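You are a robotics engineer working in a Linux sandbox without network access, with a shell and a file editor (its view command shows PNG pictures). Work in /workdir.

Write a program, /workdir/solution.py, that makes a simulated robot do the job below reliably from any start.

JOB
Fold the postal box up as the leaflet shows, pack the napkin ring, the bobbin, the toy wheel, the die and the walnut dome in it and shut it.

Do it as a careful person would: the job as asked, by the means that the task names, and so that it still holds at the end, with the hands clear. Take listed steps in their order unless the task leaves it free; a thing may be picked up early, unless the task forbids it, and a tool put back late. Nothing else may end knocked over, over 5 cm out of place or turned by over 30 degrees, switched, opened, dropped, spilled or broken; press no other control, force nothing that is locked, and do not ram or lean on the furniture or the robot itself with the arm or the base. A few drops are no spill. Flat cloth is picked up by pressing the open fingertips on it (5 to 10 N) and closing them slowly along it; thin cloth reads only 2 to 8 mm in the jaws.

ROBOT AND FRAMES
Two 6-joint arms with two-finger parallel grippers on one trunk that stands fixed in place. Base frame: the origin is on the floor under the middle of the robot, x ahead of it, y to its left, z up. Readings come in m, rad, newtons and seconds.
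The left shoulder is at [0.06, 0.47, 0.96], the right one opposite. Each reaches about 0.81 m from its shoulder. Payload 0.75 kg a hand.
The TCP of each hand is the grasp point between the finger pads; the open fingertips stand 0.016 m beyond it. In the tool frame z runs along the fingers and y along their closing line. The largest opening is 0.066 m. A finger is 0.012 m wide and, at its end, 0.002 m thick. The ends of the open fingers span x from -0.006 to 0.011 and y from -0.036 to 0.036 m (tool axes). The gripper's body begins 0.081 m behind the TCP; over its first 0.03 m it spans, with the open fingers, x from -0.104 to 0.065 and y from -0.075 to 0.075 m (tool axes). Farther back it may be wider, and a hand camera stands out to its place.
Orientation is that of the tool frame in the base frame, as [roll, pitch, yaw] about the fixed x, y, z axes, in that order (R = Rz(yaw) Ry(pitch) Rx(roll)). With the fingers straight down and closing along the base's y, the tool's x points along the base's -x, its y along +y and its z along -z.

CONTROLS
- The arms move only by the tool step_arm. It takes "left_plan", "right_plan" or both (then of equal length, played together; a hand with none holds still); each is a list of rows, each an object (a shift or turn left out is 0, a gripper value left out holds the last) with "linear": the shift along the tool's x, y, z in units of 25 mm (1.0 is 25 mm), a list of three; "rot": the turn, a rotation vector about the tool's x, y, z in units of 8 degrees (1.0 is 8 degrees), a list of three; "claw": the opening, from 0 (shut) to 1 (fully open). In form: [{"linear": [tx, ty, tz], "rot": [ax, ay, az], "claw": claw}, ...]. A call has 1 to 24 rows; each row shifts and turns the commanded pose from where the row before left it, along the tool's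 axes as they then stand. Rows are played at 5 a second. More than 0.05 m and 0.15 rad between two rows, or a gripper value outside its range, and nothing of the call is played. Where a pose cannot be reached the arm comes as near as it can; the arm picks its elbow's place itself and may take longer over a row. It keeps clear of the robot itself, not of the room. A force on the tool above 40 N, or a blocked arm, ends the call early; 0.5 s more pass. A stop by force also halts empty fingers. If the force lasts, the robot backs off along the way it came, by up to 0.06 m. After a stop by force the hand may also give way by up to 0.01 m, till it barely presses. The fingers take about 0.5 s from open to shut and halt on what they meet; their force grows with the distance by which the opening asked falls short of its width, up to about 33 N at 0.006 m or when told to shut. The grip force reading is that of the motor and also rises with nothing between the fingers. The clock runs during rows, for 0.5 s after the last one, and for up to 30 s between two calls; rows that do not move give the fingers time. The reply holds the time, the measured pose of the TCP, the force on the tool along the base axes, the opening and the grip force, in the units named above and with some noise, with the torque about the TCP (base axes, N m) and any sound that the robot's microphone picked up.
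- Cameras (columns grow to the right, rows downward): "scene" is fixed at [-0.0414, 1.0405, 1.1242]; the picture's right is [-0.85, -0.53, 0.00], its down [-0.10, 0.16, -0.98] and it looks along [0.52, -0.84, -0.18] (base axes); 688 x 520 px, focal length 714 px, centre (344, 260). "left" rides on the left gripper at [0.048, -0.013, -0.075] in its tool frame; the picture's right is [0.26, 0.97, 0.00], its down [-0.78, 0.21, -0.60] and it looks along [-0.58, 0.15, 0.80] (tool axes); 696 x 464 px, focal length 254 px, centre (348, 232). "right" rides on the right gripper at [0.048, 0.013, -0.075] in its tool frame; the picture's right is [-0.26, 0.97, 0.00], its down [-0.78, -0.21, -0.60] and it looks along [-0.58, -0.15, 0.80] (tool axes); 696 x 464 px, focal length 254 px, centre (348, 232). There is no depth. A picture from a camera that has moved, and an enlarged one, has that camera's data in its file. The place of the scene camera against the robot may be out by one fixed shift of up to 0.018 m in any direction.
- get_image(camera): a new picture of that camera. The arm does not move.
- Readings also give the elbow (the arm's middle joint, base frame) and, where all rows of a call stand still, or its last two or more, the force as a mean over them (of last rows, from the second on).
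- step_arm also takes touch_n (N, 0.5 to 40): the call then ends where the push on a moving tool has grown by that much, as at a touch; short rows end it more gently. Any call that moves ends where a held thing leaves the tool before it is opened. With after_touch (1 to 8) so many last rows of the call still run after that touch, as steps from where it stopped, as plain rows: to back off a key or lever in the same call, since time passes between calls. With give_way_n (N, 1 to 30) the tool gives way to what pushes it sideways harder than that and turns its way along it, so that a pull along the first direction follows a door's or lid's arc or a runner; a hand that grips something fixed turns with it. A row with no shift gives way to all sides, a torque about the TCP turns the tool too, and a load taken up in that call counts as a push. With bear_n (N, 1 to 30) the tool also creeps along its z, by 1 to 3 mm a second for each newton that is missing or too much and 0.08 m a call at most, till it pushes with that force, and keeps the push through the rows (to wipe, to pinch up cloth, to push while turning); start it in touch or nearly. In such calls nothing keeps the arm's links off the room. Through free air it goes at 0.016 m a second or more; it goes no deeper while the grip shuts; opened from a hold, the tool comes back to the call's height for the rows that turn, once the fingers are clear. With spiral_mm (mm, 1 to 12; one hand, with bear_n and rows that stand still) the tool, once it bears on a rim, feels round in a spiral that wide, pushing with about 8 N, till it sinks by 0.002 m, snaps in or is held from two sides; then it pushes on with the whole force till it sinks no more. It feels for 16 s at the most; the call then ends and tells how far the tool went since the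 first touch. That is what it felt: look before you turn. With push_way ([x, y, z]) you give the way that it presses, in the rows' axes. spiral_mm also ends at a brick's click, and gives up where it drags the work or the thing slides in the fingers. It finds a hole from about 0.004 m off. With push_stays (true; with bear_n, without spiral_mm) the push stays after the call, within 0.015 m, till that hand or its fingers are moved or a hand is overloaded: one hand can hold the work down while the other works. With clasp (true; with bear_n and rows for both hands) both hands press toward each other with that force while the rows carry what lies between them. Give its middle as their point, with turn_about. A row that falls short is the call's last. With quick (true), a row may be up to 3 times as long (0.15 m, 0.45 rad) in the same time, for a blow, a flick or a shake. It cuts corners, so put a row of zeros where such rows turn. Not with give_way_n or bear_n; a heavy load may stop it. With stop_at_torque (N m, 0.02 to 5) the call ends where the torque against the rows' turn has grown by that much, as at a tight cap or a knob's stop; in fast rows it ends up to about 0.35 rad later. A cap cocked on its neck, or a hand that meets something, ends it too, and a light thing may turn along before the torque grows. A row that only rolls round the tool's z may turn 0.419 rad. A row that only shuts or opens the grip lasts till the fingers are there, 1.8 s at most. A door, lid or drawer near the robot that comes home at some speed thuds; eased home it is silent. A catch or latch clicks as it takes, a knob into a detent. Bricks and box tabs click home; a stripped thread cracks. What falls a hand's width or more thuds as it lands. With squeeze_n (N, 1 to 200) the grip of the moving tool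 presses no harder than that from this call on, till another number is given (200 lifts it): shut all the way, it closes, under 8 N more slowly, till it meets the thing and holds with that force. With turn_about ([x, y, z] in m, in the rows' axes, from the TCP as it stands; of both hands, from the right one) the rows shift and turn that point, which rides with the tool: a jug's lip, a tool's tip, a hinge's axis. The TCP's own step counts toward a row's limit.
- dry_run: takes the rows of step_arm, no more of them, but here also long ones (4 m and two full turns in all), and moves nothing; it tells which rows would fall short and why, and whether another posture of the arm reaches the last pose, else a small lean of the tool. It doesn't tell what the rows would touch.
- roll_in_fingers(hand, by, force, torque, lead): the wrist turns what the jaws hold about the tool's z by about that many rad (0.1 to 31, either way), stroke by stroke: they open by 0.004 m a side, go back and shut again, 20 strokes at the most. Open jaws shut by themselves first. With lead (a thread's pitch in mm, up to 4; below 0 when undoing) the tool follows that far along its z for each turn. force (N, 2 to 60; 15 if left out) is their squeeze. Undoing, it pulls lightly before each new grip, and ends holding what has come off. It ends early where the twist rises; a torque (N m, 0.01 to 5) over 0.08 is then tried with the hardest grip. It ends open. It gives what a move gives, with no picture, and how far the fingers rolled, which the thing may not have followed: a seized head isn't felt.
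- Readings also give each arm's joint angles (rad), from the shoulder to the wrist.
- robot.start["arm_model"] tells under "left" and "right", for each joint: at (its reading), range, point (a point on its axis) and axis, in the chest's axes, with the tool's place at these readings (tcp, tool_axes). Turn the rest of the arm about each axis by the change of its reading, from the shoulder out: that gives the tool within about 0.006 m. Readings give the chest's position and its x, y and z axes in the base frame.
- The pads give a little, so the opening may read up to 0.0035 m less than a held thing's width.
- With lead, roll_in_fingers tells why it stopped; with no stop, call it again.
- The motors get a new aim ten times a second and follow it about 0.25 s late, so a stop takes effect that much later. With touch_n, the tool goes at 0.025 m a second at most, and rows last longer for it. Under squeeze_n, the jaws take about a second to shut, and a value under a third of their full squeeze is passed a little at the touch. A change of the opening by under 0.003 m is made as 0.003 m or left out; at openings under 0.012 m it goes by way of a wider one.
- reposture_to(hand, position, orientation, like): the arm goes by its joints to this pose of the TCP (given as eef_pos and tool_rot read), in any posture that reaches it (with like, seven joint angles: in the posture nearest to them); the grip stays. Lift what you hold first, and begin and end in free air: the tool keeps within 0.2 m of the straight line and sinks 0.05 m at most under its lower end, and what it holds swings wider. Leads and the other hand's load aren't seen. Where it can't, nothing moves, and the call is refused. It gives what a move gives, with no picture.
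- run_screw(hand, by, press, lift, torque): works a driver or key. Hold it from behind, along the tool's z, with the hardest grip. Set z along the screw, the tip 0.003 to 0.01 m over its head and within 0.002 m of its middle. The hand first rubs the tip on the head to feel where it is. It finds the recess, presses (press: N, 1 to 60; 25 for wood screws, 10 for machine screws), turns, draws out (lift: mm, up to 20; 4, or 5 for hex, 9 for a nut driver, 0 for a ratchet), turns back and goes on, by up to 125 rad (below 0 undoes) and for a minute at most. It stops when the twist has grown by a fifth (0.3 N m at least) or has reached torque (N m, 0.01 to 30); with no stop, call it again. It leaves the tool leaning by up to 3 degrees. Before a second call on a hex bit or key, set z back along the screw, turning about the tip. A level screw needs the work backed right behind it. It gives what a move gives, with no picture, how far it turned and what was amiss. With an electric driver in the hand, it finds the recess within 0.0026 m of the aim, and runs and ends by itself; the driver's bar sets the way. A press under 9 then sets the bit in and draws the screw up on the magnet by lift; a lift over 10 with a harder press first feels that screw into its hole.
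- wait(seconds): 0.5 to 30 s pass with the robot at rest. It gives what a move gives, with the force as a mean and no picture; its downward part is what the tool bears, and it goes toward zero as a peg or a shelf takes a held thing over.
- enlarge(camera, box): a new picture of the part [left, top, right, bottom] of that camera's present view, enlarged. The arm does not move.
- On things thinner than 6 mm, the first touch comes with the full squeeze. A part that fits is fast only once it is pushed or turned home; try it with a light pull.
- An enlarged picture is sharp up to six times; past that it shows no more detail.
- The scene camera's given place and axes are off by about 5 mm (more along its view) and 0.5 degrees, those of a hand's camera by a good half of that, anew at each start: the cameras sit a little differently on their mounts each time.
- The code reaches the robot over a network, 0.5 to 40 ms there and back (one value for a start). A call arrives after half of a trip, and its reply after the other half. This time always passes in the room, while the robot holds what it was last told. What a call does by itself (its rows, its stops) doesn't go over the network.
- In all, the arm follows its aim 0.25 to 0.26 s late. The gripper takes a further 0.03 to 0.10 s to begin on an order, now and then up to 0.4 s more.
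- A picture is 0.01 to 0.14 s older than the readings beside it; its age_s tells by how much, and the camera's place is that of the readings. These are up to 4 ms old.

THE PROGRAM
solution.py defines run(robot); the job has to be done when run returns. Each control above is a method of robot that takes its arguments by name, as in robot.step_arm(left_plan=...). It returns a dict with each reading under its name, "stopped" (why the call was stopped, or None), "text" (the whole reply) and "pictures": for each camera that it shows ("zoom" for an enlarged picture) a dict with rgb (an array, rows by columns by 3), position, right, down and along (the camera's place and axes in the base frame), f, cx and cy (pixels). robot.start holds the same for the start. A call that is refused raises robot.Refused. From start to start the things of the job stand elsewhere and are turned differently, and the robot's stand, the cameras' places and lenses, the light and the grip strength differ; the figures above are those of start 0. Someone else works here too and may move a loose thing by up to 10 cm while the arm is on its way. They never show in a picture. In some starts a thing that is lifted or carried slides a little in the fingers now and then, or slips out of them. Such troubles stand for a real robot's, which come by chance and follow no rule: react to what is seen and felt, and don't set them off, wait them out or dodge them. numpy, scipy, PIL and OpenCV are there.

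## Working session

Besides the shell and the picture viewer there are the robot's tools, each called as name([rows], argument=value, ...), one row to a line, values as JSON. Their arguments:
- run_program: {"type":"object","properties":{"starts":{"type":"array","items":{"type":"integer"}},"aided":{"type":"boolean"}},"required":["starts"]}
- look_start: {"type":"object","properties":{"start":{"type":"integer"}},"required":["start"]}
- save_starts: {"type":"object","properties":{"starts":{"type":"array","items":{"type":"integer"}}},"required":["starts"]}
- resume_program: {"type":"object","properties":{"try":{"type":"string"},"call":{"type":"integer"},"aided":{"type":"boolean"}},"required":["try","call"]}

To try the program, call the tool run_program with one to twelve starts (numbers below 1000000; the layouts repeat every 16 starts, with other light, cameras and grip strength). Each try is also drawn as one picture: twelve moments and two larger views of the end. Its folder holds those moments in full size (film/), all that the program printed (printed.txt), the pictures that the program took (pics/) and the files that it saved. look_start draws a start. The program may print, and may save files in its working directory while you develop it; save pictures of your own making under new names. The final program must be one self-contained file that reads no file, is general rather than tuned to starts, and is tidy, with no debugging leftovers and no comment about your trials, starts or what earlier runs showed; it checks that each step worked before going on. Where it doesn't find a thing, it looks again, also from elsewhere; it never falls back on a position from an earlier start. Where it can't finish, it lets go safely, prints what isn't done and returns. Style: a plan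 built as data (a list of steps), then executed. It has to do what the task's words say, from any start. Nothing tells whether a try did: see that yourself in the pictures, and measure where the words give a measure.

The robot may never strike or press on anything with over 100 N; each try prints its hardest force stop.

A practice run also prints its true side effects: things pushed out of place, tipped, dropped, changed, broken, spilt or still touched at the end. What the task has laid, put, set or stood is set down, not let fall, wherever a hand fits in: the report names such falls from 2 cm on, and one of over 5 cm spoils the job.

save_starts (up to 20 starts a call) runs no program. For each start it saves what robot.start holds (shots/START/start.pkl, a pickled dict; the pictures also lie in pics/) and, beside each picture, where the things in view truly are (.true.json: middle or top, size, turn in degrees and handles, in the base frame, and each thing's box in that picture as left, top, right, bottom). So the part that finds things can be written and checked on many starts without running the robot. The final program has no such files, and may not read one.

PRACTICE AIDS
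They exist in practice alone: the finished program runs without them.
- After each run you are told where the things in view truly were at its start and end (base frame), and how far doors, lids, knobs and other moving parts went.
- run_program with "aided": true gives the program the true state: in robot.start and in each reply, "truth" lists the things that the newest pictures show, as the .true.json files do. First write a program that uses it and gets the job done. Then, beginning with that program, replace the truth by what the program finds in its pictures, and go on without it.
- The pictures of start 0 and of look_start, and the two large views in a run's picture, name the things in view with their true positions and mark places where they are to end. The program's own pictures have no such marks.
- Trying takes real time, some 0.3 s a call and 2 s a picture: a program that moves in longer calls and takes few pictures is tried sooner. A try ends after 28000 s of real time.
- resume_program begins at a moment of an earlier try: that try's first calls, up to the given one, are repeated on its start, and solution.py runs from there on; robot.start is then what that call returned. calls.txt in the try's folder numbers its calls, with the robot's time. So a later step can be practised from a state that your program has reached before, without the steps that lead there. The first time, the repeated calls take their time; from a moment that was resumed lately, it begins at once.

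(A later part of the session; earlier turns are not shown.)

```bash
cd /workdir; cat dev/prim6.py dev/prim7.py
```

```text
from prim5 import *
def finger_pts(top=50):
    """corners of a finger's cross sections: x, distance out from the pad's tip, height over the tip (mm)"""
    hs=np.arange(0,top+1,2.)
    return np.array([(x,y,h) for h in hs for x in (-2.08-.36*h,7.6+.203*h) for y in (.1*h,2.7+.43*h)])
FP=finger_pts()
def straddle(P,Q,t,flip,lean=0):
    """tool pose (box frame, mm) with one fingertip on P and the other above Q, tilted by t degrees; and the opening"""
    c=unit(np.r_[Q-P,0]); o=np.linalg.norm(Q-P)/np.cos(t*DEG); T=turn(cross(c,UP)*t*DEG)
    R=axes(T@-UP,flip*(T@c))@turn(Y_*lean*DEG); z=1.5+max(0,2*np.sin(t*DEG))+4.8*abs(np.sin(lean*DEG))
    return np.r_[P,z]-R@(TIP/MM-Y_*flip*o/2),R,o
def ear_path(name,ang,flip,end=176,rho=27,lean=0,th0=0,pa=72,T=26):
    su=1 if 'front' in name else -1; sv=1 if 'right' in name else -1; L=55 if su>0 else 49
    H=np.array([83.2*su,81.5*sv]); pol=lambda r,a:H+r*np.array([su*np.cos(a*DEG),-sv*np.sin(a*DEG)])
    P=pol(L+5,pa); path=[]
    for th in np.r_[th0-14,np.arange(th0,end,6),end]:
        t=np.interp(th,(95,140),(0,T)); side=name.split()[0]+' side'
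        Rp,tp=panel_frames({side:min(ang[side],np.interp(th,(0,20,90),(ang[side],88*DEG,ang[side]))),name:th*DEG})[name]; tp=tp/MM; dl=12
        for k in range(8):
            p,R,o=straddle(P,pol(rho,th-dl),t,flip,lean)
            X=p+np.c_[FP[:,0],flip*(o/2+FP[:,1]),16-FP[:,2]]@R.T; Y=(X-tp)@Rp
            ok=(Y[:,1]*sv<122.4)&(Y[:,0]*su>84); dl+=.8*(Y[ok,2].max()+1.5)/rho/DEG
        path.append((p*MM,R,o*MM,th,dl,X[ok][Y[ok,2].argmax()]))
    return path
def ear(w,h,name,flip,N=14,**k):
    a=w.arms[h]; print('EAR',name); path=ear_path(name,w.ang,flip,th0=round(w.ang.get(name,0)/DEG),**k)
    at=lambda i,z=0:(*w.W(path[i][0]+UP*z*MM,path[i][1]),min(.066,path[i][2]))
    a.swing(a.joints_for(*at(0,75)[:2]),at(0)[2]); w.look(h,reaches=(24,16,10,6,4,3)); truth(w,h)
    a.move([at(0,50)],free=True); a.move([at(0,10)],free=True); a.move([at(0)],step=3*MM,rest=0); a.press([at(0)],N,-flip*.9); w.rep(h,'down')
    for ii in np.array_split(np.arange(1,len(path)),6):
        a.press([at(i) for i in ii],N,-flip,squeeze_n=12,spin=6*DEG,step=8*MM); w.rep(h,f'ear {path[ii[-1]][3]:.0f}'); w.shot(h); w.tell()
    back=[i for i in range(len(path)) if path[i][3]>=80][::-1]
    a.press([at(i) for i in back[::2]],N*.7,-flip,spin=8*DEG,step=10*MM); a.move([at(back[-1],70)],step=12*MM); truth(w,h)
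from prim6 import *
def ear_pose(w,name,side,th,flip,rho,zt,lean=0):
    su=1 if 'front' in name else -1; sv=1 if 'right' in name else -1
    Rp,tp=panel_frames({name.split()[0]+' side':side*DEG,name:th*DEG})[name]
    R=axes(Rp@(0,-sv,0),flip*Rp[:,2])@turn(Y_*lean*DEG)
    return w.W(Rp@np.array([su*(83.2+rho),sv*(81.5+zt),0])*MM+tp-R@TIP,R)
def margin(a,poses):
    q=np.array([a.joints_for(*p[:2]) for p in poses])
    if np.isnan(q).any() or np.abs(np.diff(q,axis=0)).max(initial=0)>2: return -9
    return min((q[:,4]-.2).min(),(q[:,2]-.45).min(),(3.0-np.abs(q[:,5])).min(),(1.2-q[:,1]).min(),(2.15-q[:,4]).min())
def ear2(w,h,name,end=158,N=8,rho=36,zt=26,up=87):
    a=w.arms[h]; s0=w.ang[name.split()[0]+' side']/DEG; t0=w.ang.get(name,0)/DEG
    flip=max((1,-1),key=lambda f:margin(a,[ear_pose(w,name,up,t,f,rho,zt) for t in np.linspace(t0,end,9)]))
    at=lambda s,t,z=zt:ear_pose(w,name,s,t,flip,rho,z); print('EAR',name,flip,round(s0),round(t0))
    a.swing(a.joints_for(*at(s0,t0,75)),.03); w.look(h,reaches=(24,16,10,6,4,3)); truth(w,h)
    a.move([at(s0,t0,50)],free=True); a.move([at(s0,t0)],free=True); a.grip(0,squeeze_n=200); w.rep(h,'grip')
    a.press([at(up,t0)],N); w.rep(h,'down')
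    for ts in np.array_split(np.linspace(t0,end,21)[1:],4):
        a.press([at(up,t) for t in ts],N,spin=8.3*DEG); w.rep(h,f'ear {ts[-1]:.0f}'); w.shot(h); w.tell()
    a.press([at(up,t) for t in np.linspace(end,92,9)[1:]],N*.7,spin=8.3*DEG,step=10*MM)
    a.move([(*at(up,92),.024)]); a.move([at(up,92,80)],step=12*MM); truth(w,h)
class Lev(Lev):
    def total(s): return (s.w.ang.get(s.name,0)+(s.name=='inner wall')*s.w.ang.get('wall top',0))/DEG
    def phi(s,tag):
        s.w.shot(s.h); n=s.w.now; g=lambda k:n.get('postal box '+k,{}).get('now',np.nan)
        s.note(f'{tag} phi {g(s.name):.0f}'+(f'+{g("wall top"):.0f}' if s.name=='inner wall' else ''))
    def pry(s,end,N=29,S=13,d=20,B=7,talk=False):
        a,L=s.a,s.L; f0=s.total(); v=L*np.cos(f0*DEG)+4+2*np.sin(f0*DEG); o=min(66,v+d); print('PRY',s.name,round(f0),end)
        t=t0=s.down(o,v,N); d=o-v-1
        gap=lambda t:needed(L,stuck(L,d,f0,t0,t),d,t)
        a.grip((gap(t0)-10)*MM,squeeze_n=S)
        for k in range(3):
            if a.squeeze>S*.6: break
            a.grip(a.opening)
        i=s.note('sq')[0]; v=i[0]; inward=-s.w.box()[1]@s.out
        way=[t0]
        while way[-1]<end: way.append(min(end,way[-1]+min(1+.25*(way[-1]-t0),3)))
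        for ts in np.array_split(way[1:],len(way)//3):
            off=a.width/MM-gap(t); c=min(a.opening,(gap(ts[-1])+off-7)*MM); c=a.opening if a.opening-c<1e-4 else min(c,a.opening-3.1*MM)
            k=lambda x,hi,lo:np.interp(x,(15,27),(hi,min(hi,lo)))
            a.play([(a.joints_for(*s.pose(x,gap(x)+off,v)),c,k(x,N,25),-s.flip,inward*k(x,B,3)*min(1,(x-t0)/3)) for x in ts],squeeze_n=S if t<14 else 11); t=ts[-1]; a.adapt(k(t,N,25))
            (s.phi if talk else s.note)(f'{t:.0f} exp {gap(t)+off:.1f} {stuck(L,d,f0,t0,t):.0f}')
            if a.width/MM-gap(t)-off<-4.5 or a.squeeze<3: print('LOST'); break
        s.phi('end'); s.off(t)
def ear2(w,h,name,end=160,N=14,rho=36,zt=26,up=86):
    a=w.arms[h]; s0=w.ang[name.split()[0]+' side']/DEG; t0=w.ang.get(name,0)/DEG
    flip=max((1,-1),key=lambda f:margin(a,[ear_pose(w,name,up,t,f,rho,zt) for t in np.linspace(t0,end,9)]))
    def at(s,t,z=0):
        p,R=ear_pose(w,name,up,t,flip,rho,zt); p2,R2=ear_pose(w,name,s,t,flip,rho,zt+5); p3,R3=ear_pose(w,name,up,t,flip,rho,zt+5)
        return p+(p2+R2@TIP-p3-R3@TIP)*[1,1,0]+UP*z*MM,R
    print('EAR',name,flip,round(s0),round(t0))
    a.swing(a.joints_for(*at(s0,t0,45)),.03); w.look(h,reaches=(24,16,10,6,4,3)); truth(w,h)
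    a.move([at(s0,t0,22)],free=True); a.move([at(s0,t0)],free=True); a.grip(0,squeeze_n=200); w.rep(h,'grip')
    a.press([at(up,t0)],N-4); a.press([at(up,t0)],N); w.rep(h,'down')
    for ts in np.array_split(np.linspace(t0,end,21)[1:],5):
        a.press([at(up,t) for t in ts],N,spin=8.3*DEG); w.rep(h,f'ear {ts[-1]:.0f}')
    a.press([at(up,t) for t in np.linspace(end,92,9)[1:]],N*.7,spin=8.3*DEG,step=10*MM)
    a.move([(*at(up,92),.024)]); a.move([at(up,92,50)],step=12*MM); truth(w,h)
def ear2(w,h,name,end=160,N=12,rho=36,zt=26,up=87,side=83):
    a=w.arms[h]; s0=w.ang[name.split()[0]+' side']/DEG; t0=w.ang.get(name,0)/DEG
    flip=max((1,-1),key=lambda f:margin(a,[ear_pose(w,name,up,t,f,rho,zt) for t in np.linspace(t0,end,9)]))
    def at(s,t,z=0):
        p,R=ear_pose(w,name,up,t,flip,rho,zt); p2,R2=ear_pose(w,name,s,t,flip,rho,zt)
        return p2+R2@TIP-R@TIP+UP*z*MM,R
    print('EAR',name,flip,round(s0),round(t0))
    a.swing(a.joints_for(*at(s0,t0,45)),.03); w.look(h,reaches=(24,16,10,6,4,3)); truth(w,h)
    a.move([at(s0,t0,22)],free=True); a.move([at(s0,t0)],free=True); a.grip(0,squeeze_n=200); w.rep(h,'grip')
    a.move([at(side,t0+12,1)],spin=4*DEG); w.shot(h); w.tell()
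    a.press([at(side,t0+14)],N-4); w.rep(h,'down'); w.shot(h); w.tell()
    for ts in np.array_split(np.linspace(t0+14,end,20)[1:],5):
        a.press([at(side,t) for t in ts],N,spin=8.3*DEG); w.rep(h,f'ear {ts[-1]:.0f}'); w.shot(h); w.tell()
        if a.width>.0045: break
    a.press([at(side,t) for t in np.linspace(ts[-1],92,9)[1:]],N*.7,spin=8.3*DEG,step=10*MM)
    a.move([(*at(side,92),.024)]); a.move([at(side,92,50)],step=12*MM); truth(w,h)
def ear2(w,h,name,end=163,rho=36,zt=26,up=87,side=84):
    a=w.arms[h]; s0=w.ang[name.split()[0]+' side']/DEG; t0=w.ang.get(name,0)/DEG
    flip=max((1,-1),key=lambda f:margin(a,[ear_pose(w,name,up,t,f,rho,zt) for t in np.linspace(t0,end,9)]))
    def at(s,t,z=0):
        p,R=ear_pose(w,name,up,t,flip,rho,zt); p2,R2=ear_pose(w,name,s,t,flip,rho,zt)
        return p2+R2@TIP-R@TIP+UP*z*MM,R
    print('EAR',name,flip,round(s0),round(t0))
    a.swing(a.joints_for(*at(s0,t0,45)),.03); w.look(h,reaches=(24,16,10,6,4,3)); truth(w,h)
    a.move([at(s0,t0,22)],free=True); a.move([at(s0,t0)],free=True); a.grip(0,squeeze_n=200); w.rep(h,'grip')
    for ts in np.array_split(np.linspace(t0,end,22)[1:],3):
        a.move([at(side,t) for t in ts],spin=8.3*DEG,step=12*MM,rest=0); w.rep(h,f'ear {ts[-1]:.0f}'); w.shot(h); w.tell()
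    a.move([at(side,t) for t in np.linspace(ts[-1],92,10)[1:]],spin=8.3*DEG,step=10*MM,rest=0)
    a.move([(*at(side,92),.024)]); a.move([at(side,92,50)],step=12*MM); truth(w,h)
def ear2(w,h,name,end=163,rho=36,zt=25,up=87,side=84,lift=3):
    a=w.arms[h]; s0=w.ang[name.split()[0]+' side']/DEG; t0=w.ang.get(name,0)/DEG
    flip=max((1,-1),key=lambda f:margin(a,[ear_pose(w,name,up,t,f,rho,zt) for t in np.linspace(t0,end,9)]))
    def at(s,t,z=0):
        p,R=ear_pose(w,name,up,t,flip,rho,zt); p2,R2=ear_pose(w,name,s,t,flip,rho,zt)
        return p2+R2@TIP-R@TIP+UP*z*MM,R
    print('EAR',name,flip,round(s0),round(t0))
    a.swing(a.joints_for(*at(s0,t0,45)),.03); w.look(h,reaches=(24,16,10,6,4,3)); truth(w,h)
    a.move([at(s0,t0,22)],free=True); a.move([at(s0,t0)],free=True); a.grip(0,squeeze_n=200); w.rep(h,'grip')
    z=lift+(a.pose()[0]-at(s0,t0)[0])[2]/MM
    a.move([at(side,t0,z)]); w.rep(h,'lift'); w.shot(h); w.tell()
    a.move([at(side,t0+22,z),at(side,t0+44,z)],spin=24*DEG,step=.03,rest=0,quick=True); w.rep(h,'flick'); w.shot(h); w.tell()
    for ts in np.array_split(np.linspace(t0+44,end,16)[1:],2):
        a.move([at(side,t,z) for t in ts],spin=8.3*DEG,step=12*MM,rest=0); w.rep(h,f'ear {ts[-1]:.0f}'); w.shot(h); w.tell()
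    a.move([at(side,t,z) for t in np.linspace(ts[-1],92,10)[1:]],spin=8.3*DEG,step=10*MM,rest=0)
    a.move([(*at(side,92),.024)]); a.move([at(side,92,50)],step=12*MM); truth(w,h)
def sweep_poses(name,pa,a0,a1,flip,lean=0,rho=33,r0=33):
    su=1 if 'front' in name else -1; sv=1 if 'right' in name else -1; L=55 if su>0 else 49
    H=np.array([83.2*su,81.5*sv]); pol=lambda r,a:H+r*np.array([su*np.cos(a*DEG),-sv*np.sin(a*DEG)]); P=pol(L+5,pa); out=[]
    for x in np.linspace(a0,a1,int((a1-a0)/7)+2):
        Q=pol(np.interp(x,(a0,a0+25),(r0,rho)),x); p,R,o=straddle(P,Q,np.arctan(7/np.linalg.norm(Q-P))/DEG,flip,lean); out.append((p*MM,R,min(o*MM,OPEN),x))
    return out
def sweep(w,h,name,pa,a0,a1,r0=33,N=14):
    a=w.arms[h]; opts=[(f,l) for l in (0,10,-10,20,-20) for f in (1,-1)]
    score=lambda o:min(.3,margin(a,[w.W(p+UP*z,R) for p,R,_,_ in sweep_poses(name,pa,a0,a1,*o,r0=r0)[::2] for z in (0,)]),margin(a,[w.W(p+UP*.06,R) for p,R,_,_ in sweep_poses(name,pa,a0,a1,*o,r0=r0)[:1]]))-abs(o[1])*.004
    flip,lean=max(opts,key=score); path=sweep_poses(name,pa,a0,a1,flip,lean,r0=r0); print('SWEEP',name,flip,lean,round(score((flip,lean)),2),[round(path[i][2]*1e3) for i in (0,-1)])
    at=lambda i,z=0:(*w.W(path[i][0]+UP*z*MM,path[i][1]),path[i][2])
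    a.swing(a.joints_for(*at(0,65)[:2]),at(0)[2]); w.look(h,reaches=(24,16,10,6,4,3)); truth(w,h)
    a.move([at(0,45)],free=True); a.move([at(0,8)],free=True,step=10*MM); a.move([at(0)],step=4*MM,rest=0); a.press([at(0)],N,-flip); w.rep(h,'down')
    for ii in np.array_split(np.arange(1,len(path)),3):
        a.press([at(i) for i in ii],N,-flip,squeeze_n=200,spin=8*DEG,step=8*MM); w.rep(h,f'ear {path[ii[-1]][3]:.0f}'); w.shot(h); w.tell()
    back=[i for i in range(len(path)) if path[i][3]>=.55*a1-22][::-1]
    a.press([at(i) for i in back[2::2]],N*.8,-flip,spin=8.3*DEG,step=14*MM); a.move([at(back[2::2][-1],65)],step=14*MM); truth(w,h)
def ear3(w,h,name):
    sweep(w,h,name,45,-33,55,r0=37); sweep(w,h,name,78,3,148)
def ear3(w,h,name,end=161,rho=36,zt=25,up=87,side=83,lift=6,pitch=9,N=9):
    a=w.arms[h]; s0=w.ang[name.split()[0]+' side']/DEG; t0=w.ang.get(name,0)/DEG
    flip=max((1,-1),key=lambda f:margin(a,[ear_pose(w,name,up,t,f,rho,zt) for t in np.linspace(t0,end,9)]))
    def at(s,t,z=0,k=0):
        p,R=ear_pose(w,name,up,t,flip,rho,zt); p2,R2=ear_pose(w,name,s,t,flip,rho,zt); p0,R0=ear_pose(w,name,up,t,flip,0,zt)
        R=turn(unit(cross(p-p0,UP))*k*DEG)@R
        return p2+R2@TIP-R@TIP+UP*z*MM,R
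    print('EAR',name,flip,round(s0),round(t0))
    a.swing(a.joints_for(*at(s0,t0,45)),.03); w.look(h,reaches=(24,16,10,6,4,3)); truth(w,h)
    a.move([at(s0,t0,22,-pitch/2)],free=True); a.move([at(s0,t0,0,-pitch/2)],free=True); a.grip(0,squeeze_n=200); w.rep(h,'grip')
    a.move([at(side,t0+4,lift,pitch/2)],rest=0); w.rep(h,'lift'); w.shot(h); w.tell()
    a.move([at(side,t0+t,lift,pitch*(.5+t/120)) for t in (12,20,28,36,44)],spin=8.3*DEG,step=.03,rest=0); w.rep(h,'break'); w.shot(h); w.tell()
    for ts in np.array_split(np.linspace(t0+44,end,16)[1:],3):
        a.press([at(side,t,np.interp(t,(44,70),(lift,0)),np.interp(t,(44,80),(pitch*.8,0))) for t in ts],N,spin=8.3*DEG,step=12*MM); w.rep(h,f'ear {ts[-1]:.0f}'); w.shot(h); w.tell()
    a.move([at(side,t) for t in np.linspace(ts[-1],92,10)[1:]],spin=8.3*DEG,step=10*MM,rest=0)
    a.move([(*at(side,92),.024)]); a.move([at(side,92,50)],step=12*MM); truth(w,h)
```

```bash
cd /workdir; cat dev/prim8.py; cat solution.py; cat dev/show.sh dev/dry.py dev/mont.py
```

```text
from prim7 import *
def ear3(w,h,name,end=163,rho=36,zt=25,up=87,side=83,lift=6,pitch=9):
    a=w.arms[h]; s0=w.ang[name.split()[0]+' side']/DEG; t0=w.ang.get(name,0)/DEG
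    flip=max((1,-1),key=lambda f:margin(a,[ear_pose(w,name,up,t,f,rho,zt) for t in np.linspace(t0,end,9)]))
    def at(s,t,z=0,k=0):
        p,R=ear_pose(w,name,up,t,flip,rho,zt); p2,R2=ear_pose(w,name,s,t,flip,rho,zt); p0,R0=ear_pose(w,name,up,t,flip,0,zt)
        R=turn(unit(cross(p-p0,UP))*k*DEG)@R
        return p2+R2@TIP-R@TIP+UP*z*MM,R
    print('EAR',name,flip,round(s0),round(t0))
    a.swing(a.joints_for(*at(s0,t0,45)),.03); w.look(h,reaches=(24,16,10,6,4,3)); truth(w,h)
    a.move([at(s0,t0,22,-pitch/2)],free=True); a.move([at(s0,t0,0,-pitch/2)],free=True); a.grip(0,squeeze_n=200); w.rep(h,'grip')
    a.move([at(side,t0+4,lift,pitch/2)],rest=0)
    a.move([at(side,t0+t,lift,pitch*(.5+t/120)) for t in (12,20,28,36,44)],spin=8.3*DEG,step=.03,rest=0); w.rep(h,'break'); w.shot(h); w.tell()
    for ts in np.array_split(np.linspace(t0+44,end,16)[1:],3):
        a.move([at(side,t,np.interp(t,(44,100),(lift,3)),np.interp(t,(44,100),(pitch*.87,pitch*.4))) for t in ts],spin=8.3*DEG,step=12*MM,rest=0); w.rep(h,f'ear {ts[-1]:.0f}'); w.shot(h); w.tell()
    a.move([at(side,t,3,pitch*.3) for t in np.linspace(ts[-1],92,10)[1:]],spin=8.3*DEG,step=10*MM,rest=0)
    a.move([(*at(side,92,2),.024)]); a.move([at(side,92,50)],step=12*MM); truth(w,h)
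class Lev(Lev):
    def __init__(s,w,name,along=0,flip=1,lean=0,h='right'):
        super().__init__(w,name,along,flip,lean,h); s.two=name=='inner wall'; s.extra=0
        if s.two:
            at,s.out,s.up,s.axis=crease('wall top',w.ang); s.at=at+s.axis*along*MM+s.out*3.5*MM; s.L=43.5; s.free=['inner wall','wall top']
        if name=='front wall': s.L=48; s.extra=3; s.free=['front wall','inner wall','wall top']
    def phi(s,tag):
        s.w.shot(s.h); n=s.w.now; g=lambda k:n.get('postal box '+k,{}).get('now',np.nan)
        s.note(f'{tag} phi '+'+'.join(f'{g(k):.0f}' for k in s.free))
    def pry(s,end,N=29,S=13,d=20,B=6,talk=False,soft=(5,25)):
        a,L=s.a,s.L; f0=s.total(); v=L*np.cos(f0*DEG)+4+2*np.sin(f0*DEG)+s.extra; o=min(66,v+d); print('PRY',s.name,round(f0),end)
        t=t0=s.down(o,v,N); d=o-v-1
        gap=lambda t:needed(L,stuck(L,d,f0,t0,t),d,t)
        a.grip((gap(t0)-10)*MM,squeeze_n=S)
        for k in range(3):
            if a.squeeze>S*.6: break
            a.grip(a.opening)
        i=s.note('sq')[0]; v=i[0]; inward=-s.w.box()[1]@s.out
        way=[t0]
        while way[-1]<end: way.append(min(end,way[-1]+min(1+.25*(way[-1]-t0),3)))
        for ts in np.array_split(way[1:],len(way)//3):
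            off=a.width/MM-gap(t); c=min(a.opening,(gap(ts[-1])+off-7)*MM); c=a.opening if a.opening-c<1e-4 else min(c,a.opening-3.1*MM)
            k=lambda x,hi,lo:np.interp(x,soft,(hi,min(hi,lo)))
            a.play([(a.joints_for(*s.pose(x,gap(x)+off,v)),c,k(x,N,28),-s.flip,inward*k(x,B,4)*min(1,(x-t0)/3)) for x in ts],squeeze_n=max(4,S-.27*max(0,ts.mean()))); t=ts[-1]; a.adapt(k(t,N,28))
            (s.phi if talk else s.note)(f'{t:.0f} exp {gap(t)+off:.1f} {stuck(L,d,f0,t0,t):.0f}')
            if a.width/MM-gap(t)-off<-4.5: print('LOST'); break
        s.off(t)
    def roll(s,end,N=26,S=16,T=40,dmax=99):
        a,w,L=s.a,s.w,s.L; f0=s.total(); v=L*np.cos(f0*DEG)+5; o=min(66,v+L+8,v+dmax); print('ROLL',s.name,round(f0),end)
        t0=s.down(o,v,N-6); d=-s.tips()[0]
        T=min(T,np.arcsin(min(1,(L-15)/d))/DEG) if end>145 else T
        f1=min(end-15,T+65)
        way=[(t0+(T-t0)*k,f0+(f1-f0)*k**.8) for k in np.linspace(0,1,13)[1:]]+[(T-(f>140)*(f-140)*.2,f) for f in np.linspace(f1,end,7)[1:]]
        def at(t,f,pre=3.5): o=needed(L,f,d,t); return (*s.pose(t,o-pre/3,-d),(o-pre)*MM)
        for k in range(0,18,3):
            a.press([at(*x) for x in way[k:k+3]],N,-s.flip,squeeze_n=S,spin=5*DEG); s.phi(f'{way[k+2][0]:.0f} {way[k+2][1]:.0f} o {a.opening*1e3:.1f}')
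        r=.585*(end-14-14*s.two)
        a.press([at(T,f,0) for f in np.linspace(end,r+10,5)[1:]],N*.6,-s.flip); s.off(T)
class Lev(Lev):
    def __init__(s,*a,**k):
        super().__init__(*a,**k)
        if s.name=='front wall': s.L=45; s.extra=5*(s.total()<10)
    def fold(s,end,N=28,S=13,d=27,T=44,talk=True):
        a,L=s.a,s.L; f0=s.total(); v=L*np.cos(f0*DEG)+4+2*np.sin(f0*DEG)+s.extra; o=min(66,v+d); print('FOLD',s.name,round(f0),end)
        t=t0=s.down(o,v,N); d=-s.tips()[0]; inward=-s.w.box()[1]@s.out; say=s.phi if talk else s.note
        phi=lambda t:stuck(L,d,f0,t0,t); gap=lambda t:needed(L,phi(t),d,t); f=f0; v=-d
        if f0-t0<38:
            S-=(f0-t0)*.15; a.grip((gap(t0)-10)*MM,squeeze_n=S)
            for k in range(3):
                if a.squeeze>S*.6: break
                a.grip(a.opening)
            v=s.note('sq')[0][0]; way=[t0]
            while way[-1]<T and (phi(way[-1])-way[-1]<38 or len(way)<3): way.append(min(T,way[-1]+min(1+.25*(way[-1]-t0),3)))
            for ts in np.array_split(way[1:],max(1,len(way)//3)):
                off=a.width/MM-gap(t); c=min(a.opening,(gap(ts[-1])+off-6)*MM); c=a.opening if a.opening-c<1e-4 else min(c,a.opening-3.1*MM)
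                a.play([(a.joints_for(*s.pose(x,gap(x)+off,v)),c,N,-s.flip,inward*np.interp(x-t0,(0,3,8,28),(0,6,6,4))) for x in ts],squeeze_n=max(4,S-.27*max(0,ts.mean()))); t=ts[-1]; a.adapt(N)
                say(f'{t:.0f} exp {gap(t)+off:.1f} {phi(t):.0f}'); f=phi(t)
                if a.width/MM-gap(t)-off<-4: print('GAVE'); break
        if f-t>33:
            fs=np.arange(f,end); f=fs[np.abs(np.array([needed(L,x,d,t) for x in fs])-a.width/MM).argmin()]; a.opening=a.width
            n=int(max((T-t)/3.5,(end-f)/7))+1; f1=min(end,max(f,T+65)); k=np.arange(1,n+1)/n
            ts=np.minimum(T,t+(T-t)*k*max(1,(end-f)/max(f1-f,1))); way=list(zip(ts,f+(end-f)*k))
            def at(t,f,pre=1.5): o=needed(L,f,d,t); return (*s.pose(t,o-pre/2,v),(o-pre)*MM)
            for part in np.array_split(way,(n+3)//4):
                a.press([at(*x) for x in part],N-4,-s.flip,squeeze_n=10,spin=5*DEG); t,f=part[-1]; say(f'{t:.0f} {f:.0f} o {a.opening*1e3:.1f}')
                if a.width-a.opening>5*MM: print('JAM'); break
            a.opening=a.width; a.press([at(t,x,0) for x in np.linspace(f,max(t+35,.585*(f-14)+10),5)[1:]],N*.55,-s.flip)
        s.off(t)
def carry(w,h,frm,to,lean=20):
    a=w.arms[h]; r=unit((np.array(frm)-shoulder(h))*[1,1,0]); z=-UP*np.cos(lean*DEG)+r*np.sin(lean*DEG); y=cross(UP,r)
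    p,R=tool(frm,z,y); q,_=tool(to,z,y); a.swing(a.joints_for(p+UP*.08,R),.066); a.move([(p+UP*.03,R)],free=True); a.move([(p,R)],free=True); a.grip(0,squeeze_n=15); print('ITEM',a.width,a.squeeze)
    a.move([(p+UP*.05,R),(q+UP*.05,R)],step=20*MM); a.move([(q,R)]); a.grip(.066,squeeze_n=200); a.move([(q+UP*.12,R)],step=20*MM)
def pin(w,h,at,back,lean,N,z=1.5):
    a=w.arms[h]; back=unit(np.r_[back,0]); zz=-UP*np.cos(lean*DEG)-back*np.sin(lean*DEG)
    p,R=w.W(*tool(np.r_[at,z+4.8*np.sin(lean*DEG)]*MM,zz,cross(zz,-back)))
    a.swing(a.joints_for(p+UP*.07,R),.004); a.move([(p+UP*.01,R)],free=True,step=12*MM); a.move([(p,R)],rest=0); a.press([(p,R)],N*.6)
    for k in range(3):
        a.press([(p,R)],N)
        if abs(a.force[2]-N)<3: break
    w.rep(h,'pin')
def unpin(w,h):
    a=w.arms[h]; p,R=a.pose(a.goal); a.move([(p+UP*.02,R),(p-R[:,2]*.1+UP*.04,R)],step=15*MM)
def front_path():
    lift=[(-35,66,r*np.cos(f*DEG),r*np.sin(f*DEG)) for f,r in zip(np.linspace(3,86,10),np.linspace(35,28,10))]
    return [(-35,66,56,50),(-35,66,52,4)],lift,[(-35,45,1.5,28),(-35,30,1.5,27),(-30,26,1.5,24),(-25,24,1.5,22)],[(-17,21,1.5,19),(-10,17,1.5,16),(-4,13,1.5,14),(0,9,1.5,13)]
def front(w,h,holder):
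    a=w.arms[h]; P=front_path()
    def poses(l,part): return [(*l.outer(t,o,v,z),o*MM) for t,o,v,z in part]
    opts=[Lev(w,'front wall',0,f,l,h) for f in (1,-1) for l in range(-35,36,5)]
    l=max(opts,key=lambda l:min(.25,margin(a,poses(l,sum(P,[]))))-abs(l.lean)*.002); print('FRONT',l.flip,l.lean,margin(a,poses(l,sum(P,[]))))
    A,B,C,D=[poses(l,x) for x in P]
    a.swing(a.joints_for(*A[0][:2]),.066); w.look(h,reaches=(32,24,16,10,6,4,3)); truth(w,h)
    pin(w,holder,(-15,0),(-1,0),22,24); w.look(h); A,B,C,D=[poses(l,x) for x in P]; mark(w)
    def tell(tag): l.phi(tag); w.tell()
    a.move(A[1:],free=True); tell('down')
    for k in (0,4,7): a.move(B[k:k+4-(k>0)],rest=0); tell('lift')
    w.scene((70,0,20),.1)
    for x in C: a.move([x],squeeze_n=200); tell('shut')
    w.scene((70,0,20),.1); unpin(w,holder)
    for x in D: a.move([x]); tell('down'); print(sounds(a))
    a.grip(0); tell('squeeze'); print(sounds(a)); w.scene((70,0,20),.1)
    a.grip(.025); p,R=a.pose(); a.move([(p+UP*.09,R)],step=12*MM); truth(w,h); w.scene((70,0,20),.1)
class Lev(Lev):
    def ladder(s,end,rest,n=4,**k):
        for _ in range(n):
            if s.total()>=rest: return
            try: s.fold(end,**k)
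            except Failed as e:
                print('FAILED',str(e)[:100]); a=s.a; p,R=a.pose(); a.move([(p+UP*.02,R)]); a.move([(p+UP*.06,R)],opening=.066); s.w.moved(); truth(s.w,s.h)
            mark(s.w)
def reverse(w,l):
    a=l.a; a.swing(a.joints_for(*l.pose(20,30,-35,60)),.03); a.move([l.pose(30,32,-35,8)],free=True); a.press([l.pose(35,32,-35)],15,-l.flip)
    for o in (42,48,54,60,66):
        a.press([(*l.pose(35,x,-35),x*MM) for x in np.linspace(32,o,5)],18,-l.flip); l.phi('pushed')
        a.press([(*l.pose(35,x,-35),x*MM) for x in np.linspace(o,32,5)],18,-l.flip); l.phi('rest')
    a.move([l.pose(20,32,-35,15),l.pose(0,32,-35,70)],step=12*MM); truth(w,l.h)
import sys; sys.path.insert(0,'/workdir/dev')
from prim8 import *
def run(robot):
    w=begin(robot,'026',20); h='right'
    try:
        l=Lev(w,'right side',0,1,0); l.ladder(160,70); reverse(w,l); l.ladder(160,90,n=1)
    except Failed as e: print('FAILED',e)
    finally: w.done()
tail -n +${2:-1} /workdir/runs/$1*/out.txt | grep -v "  look" | python3 -c "
import sys,re
last={}
for l in sys.stdin:
    l=l.rstrip()
    if 'TRUE' in l:
        d,b=eval('('+l.split('TRUE')[1].replace('} [','},[')+')'); d['box']=b and (*b[0][0][:2],*b[0][1:]) or last.get('box')
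        ch={k:v for k,v in d.items() if last.get(k)!=v}; last.update(d)
        if ch: print('   T',str(ch).replace(chr(39),''))
    else: print(re.sub(' +',' ',l.replace(' []',''))[:${3:-130}])
"
"""runs solution.py against an ideal arm with no pictures, to catch slips of the pen and poses out of reach"""
import sys,os,pickle,runpy; sys.path.insert(0,'/workdir/dev')
import exp,numpy as np
from exp import *
def play(self,path,**o):
    for x in path:
        assert not np.isnan(x[0]).any(),'nan'
        self.rows(*x)
    self.q=self.goal.copy(); self.width=max(self.opening,.002); self.squeeze=12; self.force=np.array([0,0,path[-1][2] if len(path[-1])>2 else 0])
Arm.play=play
def grip(self,o,**k): self.opening=o; self.squeeze=12
Arm.grip=grip
def shot(s,*a,**k): s.now={}
World.look=World.scene=World.shot=shot; World.tell=lambda s:None
class R:
    Refused=Exception
    def __getattr__(s,k): return lambda **o:None
R.start=pickle.load(open(f'/workdir/shots/14/start.pkl','rb'))
os.chdir('/tmp'); so=sys.stdout
runpy.run_path('/workdir/solution.py')['run'](R()); sys.stdout=so
print(''.join(l[:110].rstrip()+'\n' for l in open('out.txt') if l[:2].isupper()))
import sys,glob
from PIL import Image, ImageDraw
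def mont(files,out,cols=2,scale=1.0):
    ims=[Image.open(f).convert('RGB') for f in files]
    w=int(max(i.width for i in ims)*scale); h=int(max(i.height for i in ims)*scale)
    W=Image.new('RGB',(w*cols,h*((len(ims)+cols-1)//cols)))
    for k,(i,f) in enumerate(zip(ims,files)):
        i=i.resize((int(i.width*scale),int(i.height*scale)),Image.LANCZOS)
        ImageDraw.Draw(i).text((3,3),f.split('/')[-1],fill=(255,255,0))
        W.paste(i,((k%cols)*w,(k//cols)*h))
    W.save(out)
if __name__=='__main__':
    mont(sys.argv[4:],sys.argv[1],int(sys.argv[2]),float(sys.argv[3]))
```

```bash
cd /workdir; ls shots/1 shots/1/pics; ls pics | head; python3 dev/mont.py /tmp/m.png 3 0.75 shots/14/pics/*scene.png shots/14/pics/*right.png shots/14/pics/*left.png shots/1/pics/*scene.png shots/1/pics/*right.png shots/1/pics/*left.png; ls runs/061*; ls runs/062*; bash dev/show.sh 062 1 110 | tail -40
```

```text
shots/1:
pics
start.pkl

shots/1/pics:
000_left.json
000_left.png
000_left.true.json
000_right.json
000_right.png
000_right.true.json
000_scene.json
000_scene.png
000_scene.true.json
a.png
b.png
sc0.png
sc1.png
sc2.png
sc3.png
calls.txt
film
film.png
joints.pkl
log.pkl
mark511.pkl
mark521.pkl
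mark556.pkl
out.txt
pics
printed.txt
solution.py
state.pkl
v001_h.png
v002_h.png
v003_h.png
v004_h.png
v005_h.png
v006_h.png
v007_h.png
v008_s.png
v009_s.png
v010_s.png
v011_s.png
calls.txt
film
film.png
joints.pkl
log.pkl
mark108.pkl
mark146.pkl
mark46.pkl
mark72.pkl
mark93.pkl
out.txt
pics
printed.txt
solution.py
state.pkl
v001_h.png
v002_h.png
v003_h.png
v004_h.png
v005_h.png
GAVE
 18 66 o 47.5 phi 59: in -20.2 -0.4 al 0.4 out 27.3 17.8 F 5 0 26 T -0.62 w 49.9 S 7 e 0.2 b 2
 34 93 o 38.2 phi 91: in -20.2 0.1 al 0.5 out 11.1 23.9 F 10 0 30 T -0.42 w 37.5 S 0 e 0.5 b -2
 44 120 o 23.7 phi 122: in -20.8 0.2 al 0.5 out -5.7 17.4 F 15 0 25 T -0.06 w 20.7 S 0 e 0.7 b -2
 44 140 o 13.7 phi 135: in -20.0 0.7 al 0.5 out -10.3 12.7 F 5 2 21 T 0.36 w 13.3 S 4 e 1.0 b -0
 44 160 o 7.2 phi 119: in -30.0 2.6 al -2.0 out -24.8 10.2 F 9 -1 2 T -0.19 w 6.9 S 2 e 2.5 b 13
   T {right side: 69, right front ear: -1, right back ear: -1, back wall: -2, box: (0.517, -0.339, -172.0, 63)}
MARK 72
FOLD right side 69 160
   T {box: (0.518, -0.339, -172.0, 65)}
   T {box: (0.518, -0.339, -172.0, 66)}
 press: in -26.2 -0.3 al 0.7 out 23.0 -0.1 F -2 2 27 T 0.68 w 49.2 S 0 e 0.4 b 2
 27 95 o 36.2 phi 66: in -26.8 -0.0 al 0.1 out 5.3 19.4 F 11 0 29 T -0.33 w 36.1 S 0 e 0.7 b -1
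 44 121 o 25.2 phi 87: in -27.8 0.1 al 0.3 out -6.6 22.6 F 12 -1 27 T -0.03 w 28.8 S 0 e 1.4 b -2
 44 141 o 15.6 phi 101: in -37.0 5.9 al -0.2 out -24.6 19.5 F 5 1 3 T -0.09 w 16.3 S 3 e 3.6 b 10
 44 160 o 8.5 phi 118: in -29.0 5.3 al -1.0 out -21.8 14.8 F -2 1 3 T -0.01 w 9.7 S 1 e 1.7 b 20
   T {right side: 68, right front ear: 1, right lid wing: 1, box: (0.565, -0.331, -171.0, 0)}
MARK 93
FOLD right side 68 160
 press: in -25.6 -0.6 al -0.9 out 23.8 -0.3 F 10 -2 27 T 0.28 w 49.5 S 0 e 0.4 b 5
 27 94 o 36.1 phi 98: in -26.2 -0.2 al -1.2 out 4.6 18.2 F 16 -5 28 T -0.26 w 34.5 S 0 e 0.5 b 3
FAILED out of the right arm's reach
   T {right side: 70, box: (0.575, -0.33, -172.0, 0)}
MARK 108
 pushed phi 70: in -58.4 49.3 al 2.0 out -20.4 70.3 F -7 1 -2 T -0.05 w 42.1 S 0 e 9.6 b 11
 rest phi 70: in -54.7 53.9 al 2.6 out -24.8 71.3 F 2 1 1 T 0.15 w 33.1 S 0 e 9.4 b 20
 pushed phi 70: in -54.4 38.2 al 2.8 out -11.5 63.4 F -4 -0 0 T 0.11 w 48.3 S 0 e 7.7 b 20
 rest phi 70: in -51.8 45.8 al 3.0 out -23.0 63.3 F 11 -1 -0 T -0.12 w 32.2 S 0 e 8.2 b 20
 pushed phi 70: in -50.5 24.4 al 2.2 out -2.9 53.6 F -10 1 -0 T 0.04 w 54.3 S 0 e 6.4 b 20
 rest phi 70: in -50.9 44.0 al 2.9 out -23.4 60.9 F 9 -1 -0 T -0.09 w 30.8 S 0 e 8.2 b 20
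 pushed phi 70: in -49.0 19.2 al 1.2 out 2.9 51.5 F -11 1 -2 T 0.09 w 59.6 S 0 e 5.7 b 20
 rest phi 70: in -51.2 44.7 al 3.7 out -23.1 61.9 F 4 -2 1 T -0.02 w 31.5 S 0 e 8.2 b 20
 pushed phi 70: in -48.1 18.6 al 2.0 out 9.3 54.2 F -11 1 -2 T 0.09 w 66.0 S 0 e 5.5 b 20
 rest phi 70: in -53.2 44.6 al 2.3 out -23.4 62.6 F 1 0 0 T -0.13 w 33.4 S 0 e 8.4 b 20
FOLD right side 70 160
 press: in -26.9 -0.3 al -0.0 out 21.5 -0.0 F 6 -1 27 T 0.39 w 48.5 S 1 e 0.4 b 0
 28 95 o 36.8 phi 95: in -27.1 0.0 al -0.4 out 6.5 19.7 F 6 -1 26 T -0.48 w 37.5 S 0 e 1.4 b -1
FAILED out of the right arm's reach
   T {box: (0.577, -0.329, -173.0, 0)}
MARK 146
```

View /tmp/m.png

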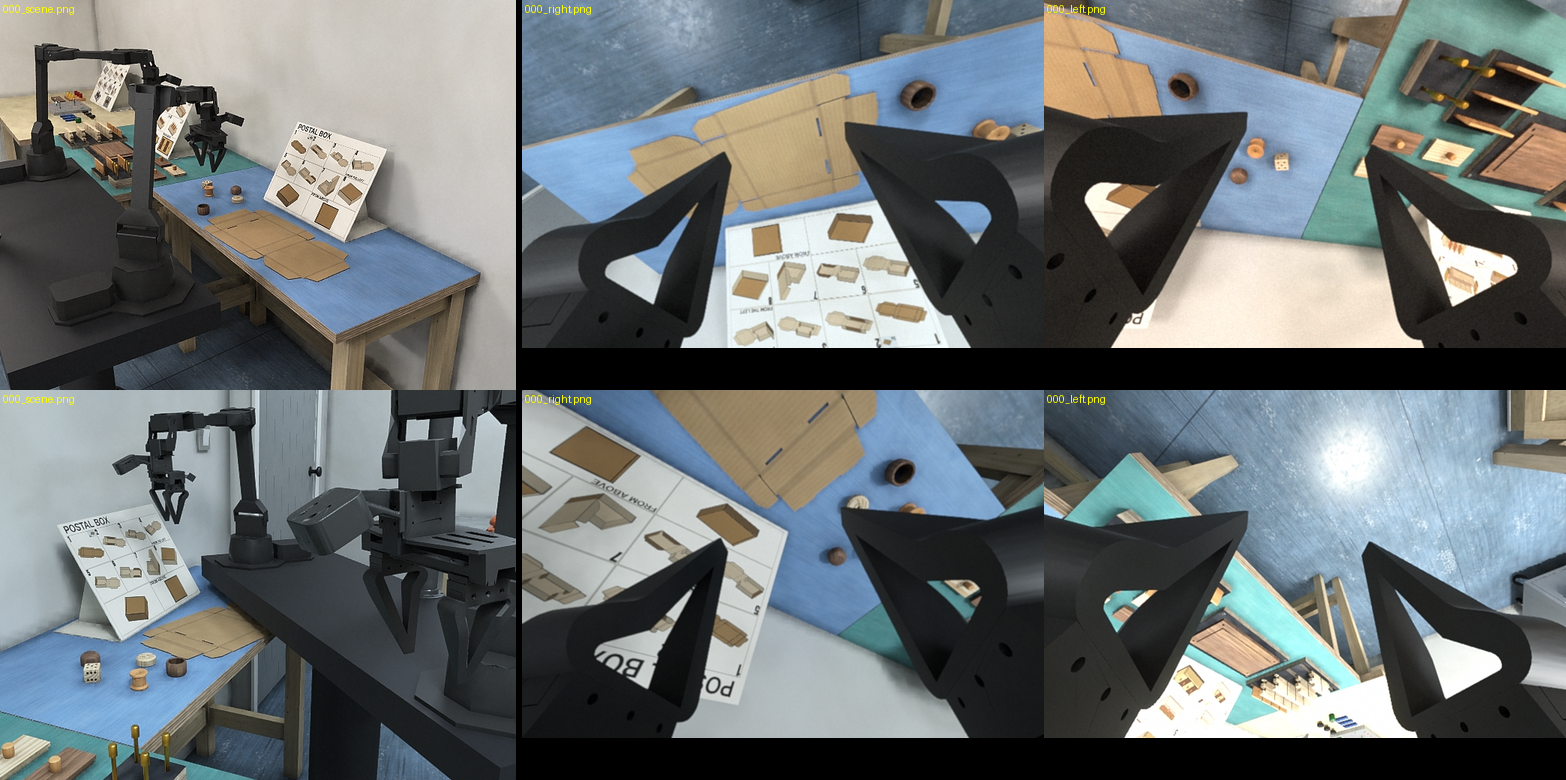

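```bash
cd /workdir; python3 - <<'E'
import json,glob
T={}
for f in glob.glob('shots/1/pics/*.true.json'):
    for t in json.load(open(f))['things']: T[t['name']]=t
for k,t in T.items():
    if k.startswith('postal box ') and k!='postal box lid': continue
    print({a:b for a,b in t.items() if a not in('box',)})
E
cat dev/env1.py | head -30; cat runs/061*/printed.txt | tail -5 | cut -c1-600
```

```text
{'name': 'postal box', 'centre': [0.262, -0.194, 0.741], 'size': [0.163, 0.173, 0.003], 'yaw': 120.0, 'tilt': 0, 'foot_top_z': [0.74, 0.743]}
{'name': 'napkin ring', 'centre': [0.415, 0.015, 0.754], 'size': [0.042, 0.042, 0.028], 'yaw': -128.0, 'tilt': 0, 'foot_top_z': [0.74, 0.768]}
{'name': 'bobbin', 'centre': [0.496, 0.049, 0.756], 'size': [0.034, 0.034, 0.032], 'yaw': -125.0, 'tilt': 0, 'foot_top_z': [0.74, 0.772]}
{'name': 'toy wheel', 'centre': [0.463, -0.054, 0.75], 'size': [0.041, 0.041, 0.02], 'yaw': -127.0, 'tilt': 0, 'foot_top_z': [0.74, 0.76]}
{'name': 'die', 'centre': [0.575, -0.016, 0.755], 'size': [0.03, 0.03, 0.03], 'yaw': -102.0, 'tilt': 0, 'foot_top_z': [0.74, 0.77]}
{'name': 'walnut dome', 'centre': [0.571, -0.095, 0.754], 'size': [0.04, 0.04, 0.028], 'yaw': -138.0, 'tilt': 0, 'foot_top_z': [0.74, 0.768]}
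{'name': 'leaflet', 'centre': [0.423, -0.413, 0.873], 'size': [0.42, 0.193, 0.265], 'yaw': -132.0, 'tilt': 0, 'foot_top_z': [0.74, 1.005]}
import pickle,numpy as np,json,cv2
def cam(s,c='scene'): return pickle.load(open(f'shots/{s}/start.pkl','rb'))['pictures'][c]
def ray(p,x,y): return p['along']+p['right']*(x-p['cx'])/p['f']+p['down']*(y-p['cy'])/p['f']
def tri(obs):
    A=np.zeros((3,3));b=np.zeros(3)
    for s,x,y in obs:
        p=cam(s); d=ray(p,x,y); d/=np.linalg.norm(d); M=np.eye(3)-np.outer(d,d); A+=M; b+=M@p['position']
    return np.linalg.solve(A,b)
print('deck top corner',tri([(13,396,170),(12,387,150),(14,293,405),(1,269,222),(2,348,160),(3,347,187),(15,380,224)]))
print('deck low corner',tri([(13,396,198),(12,388,180),(14,293,440),(1,270,248),(2,349,189),(3,347,211)]))
def onz(s,x,y,z):
    p=cam(s); d=ray(p,x,y); return (p['position']+d*(z-p['position'][2])/d[2]).round(3)
print('table 14 front corner',onz(14,447,446,.74),'back corner',onz(14,640,364,.74),'front left',onz(14,207,249,.74),'back left',onz(14,343,222,.74))
print('leaflet 14',onz(14,352,268,.74),onz(14,461,321,.74),onz(14,519,301,.74))
print('table 13 edge',onz(13,170,519,.74),onz(13,478,336,.74),'leaflet',onz(13,191,310,.74),onz(13,386,235,.74),onz(13,108,277,.74))
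# top-down mosaics
out=[]
for s in range(16):
    p=cam(s); S=.42
    x=np.arange(900,-100,-1/S)/1e3; y=np.arange(400,-700,-1/S)/1e3
    Y,X=np.meshgrid(y,x); Q=np.stack([X,Y,.74+0*X],-1)-p['position']; d=Q@p['along']
    im=cv2.remap(p['rgb'],(p['cx']+p['f']*(Q@p['right'])/d).astype('f4'),(p['cy']+p['f']*(Q@p['down'])/d).astype('f4'),cv2.INTER_LINEAR)
    pt=lambda a,b:(int((400-b*1e3)*S),int((900-a*1e3)*S))
    for yy in(.47,-.47):
        cv2.circle(im,pt(.06,yy),int(600*S),(255,255,0),1);cv2.circle(im,pt(.06,yy),int(740*S),(255,128,0),1)
    cv2.line(im,pt(.17,.55),pt(.17,-.55),(255,0,0),1)
    cv2.putText(im,str(s),(5,20),0,.6,(255,255,255),2)
    out.append(im)
cv2.imwrite('pics/a.png',np.vstack([np.hstack(out[i*4:i*4+4]) for i in range(4)])[...,::-1])
```

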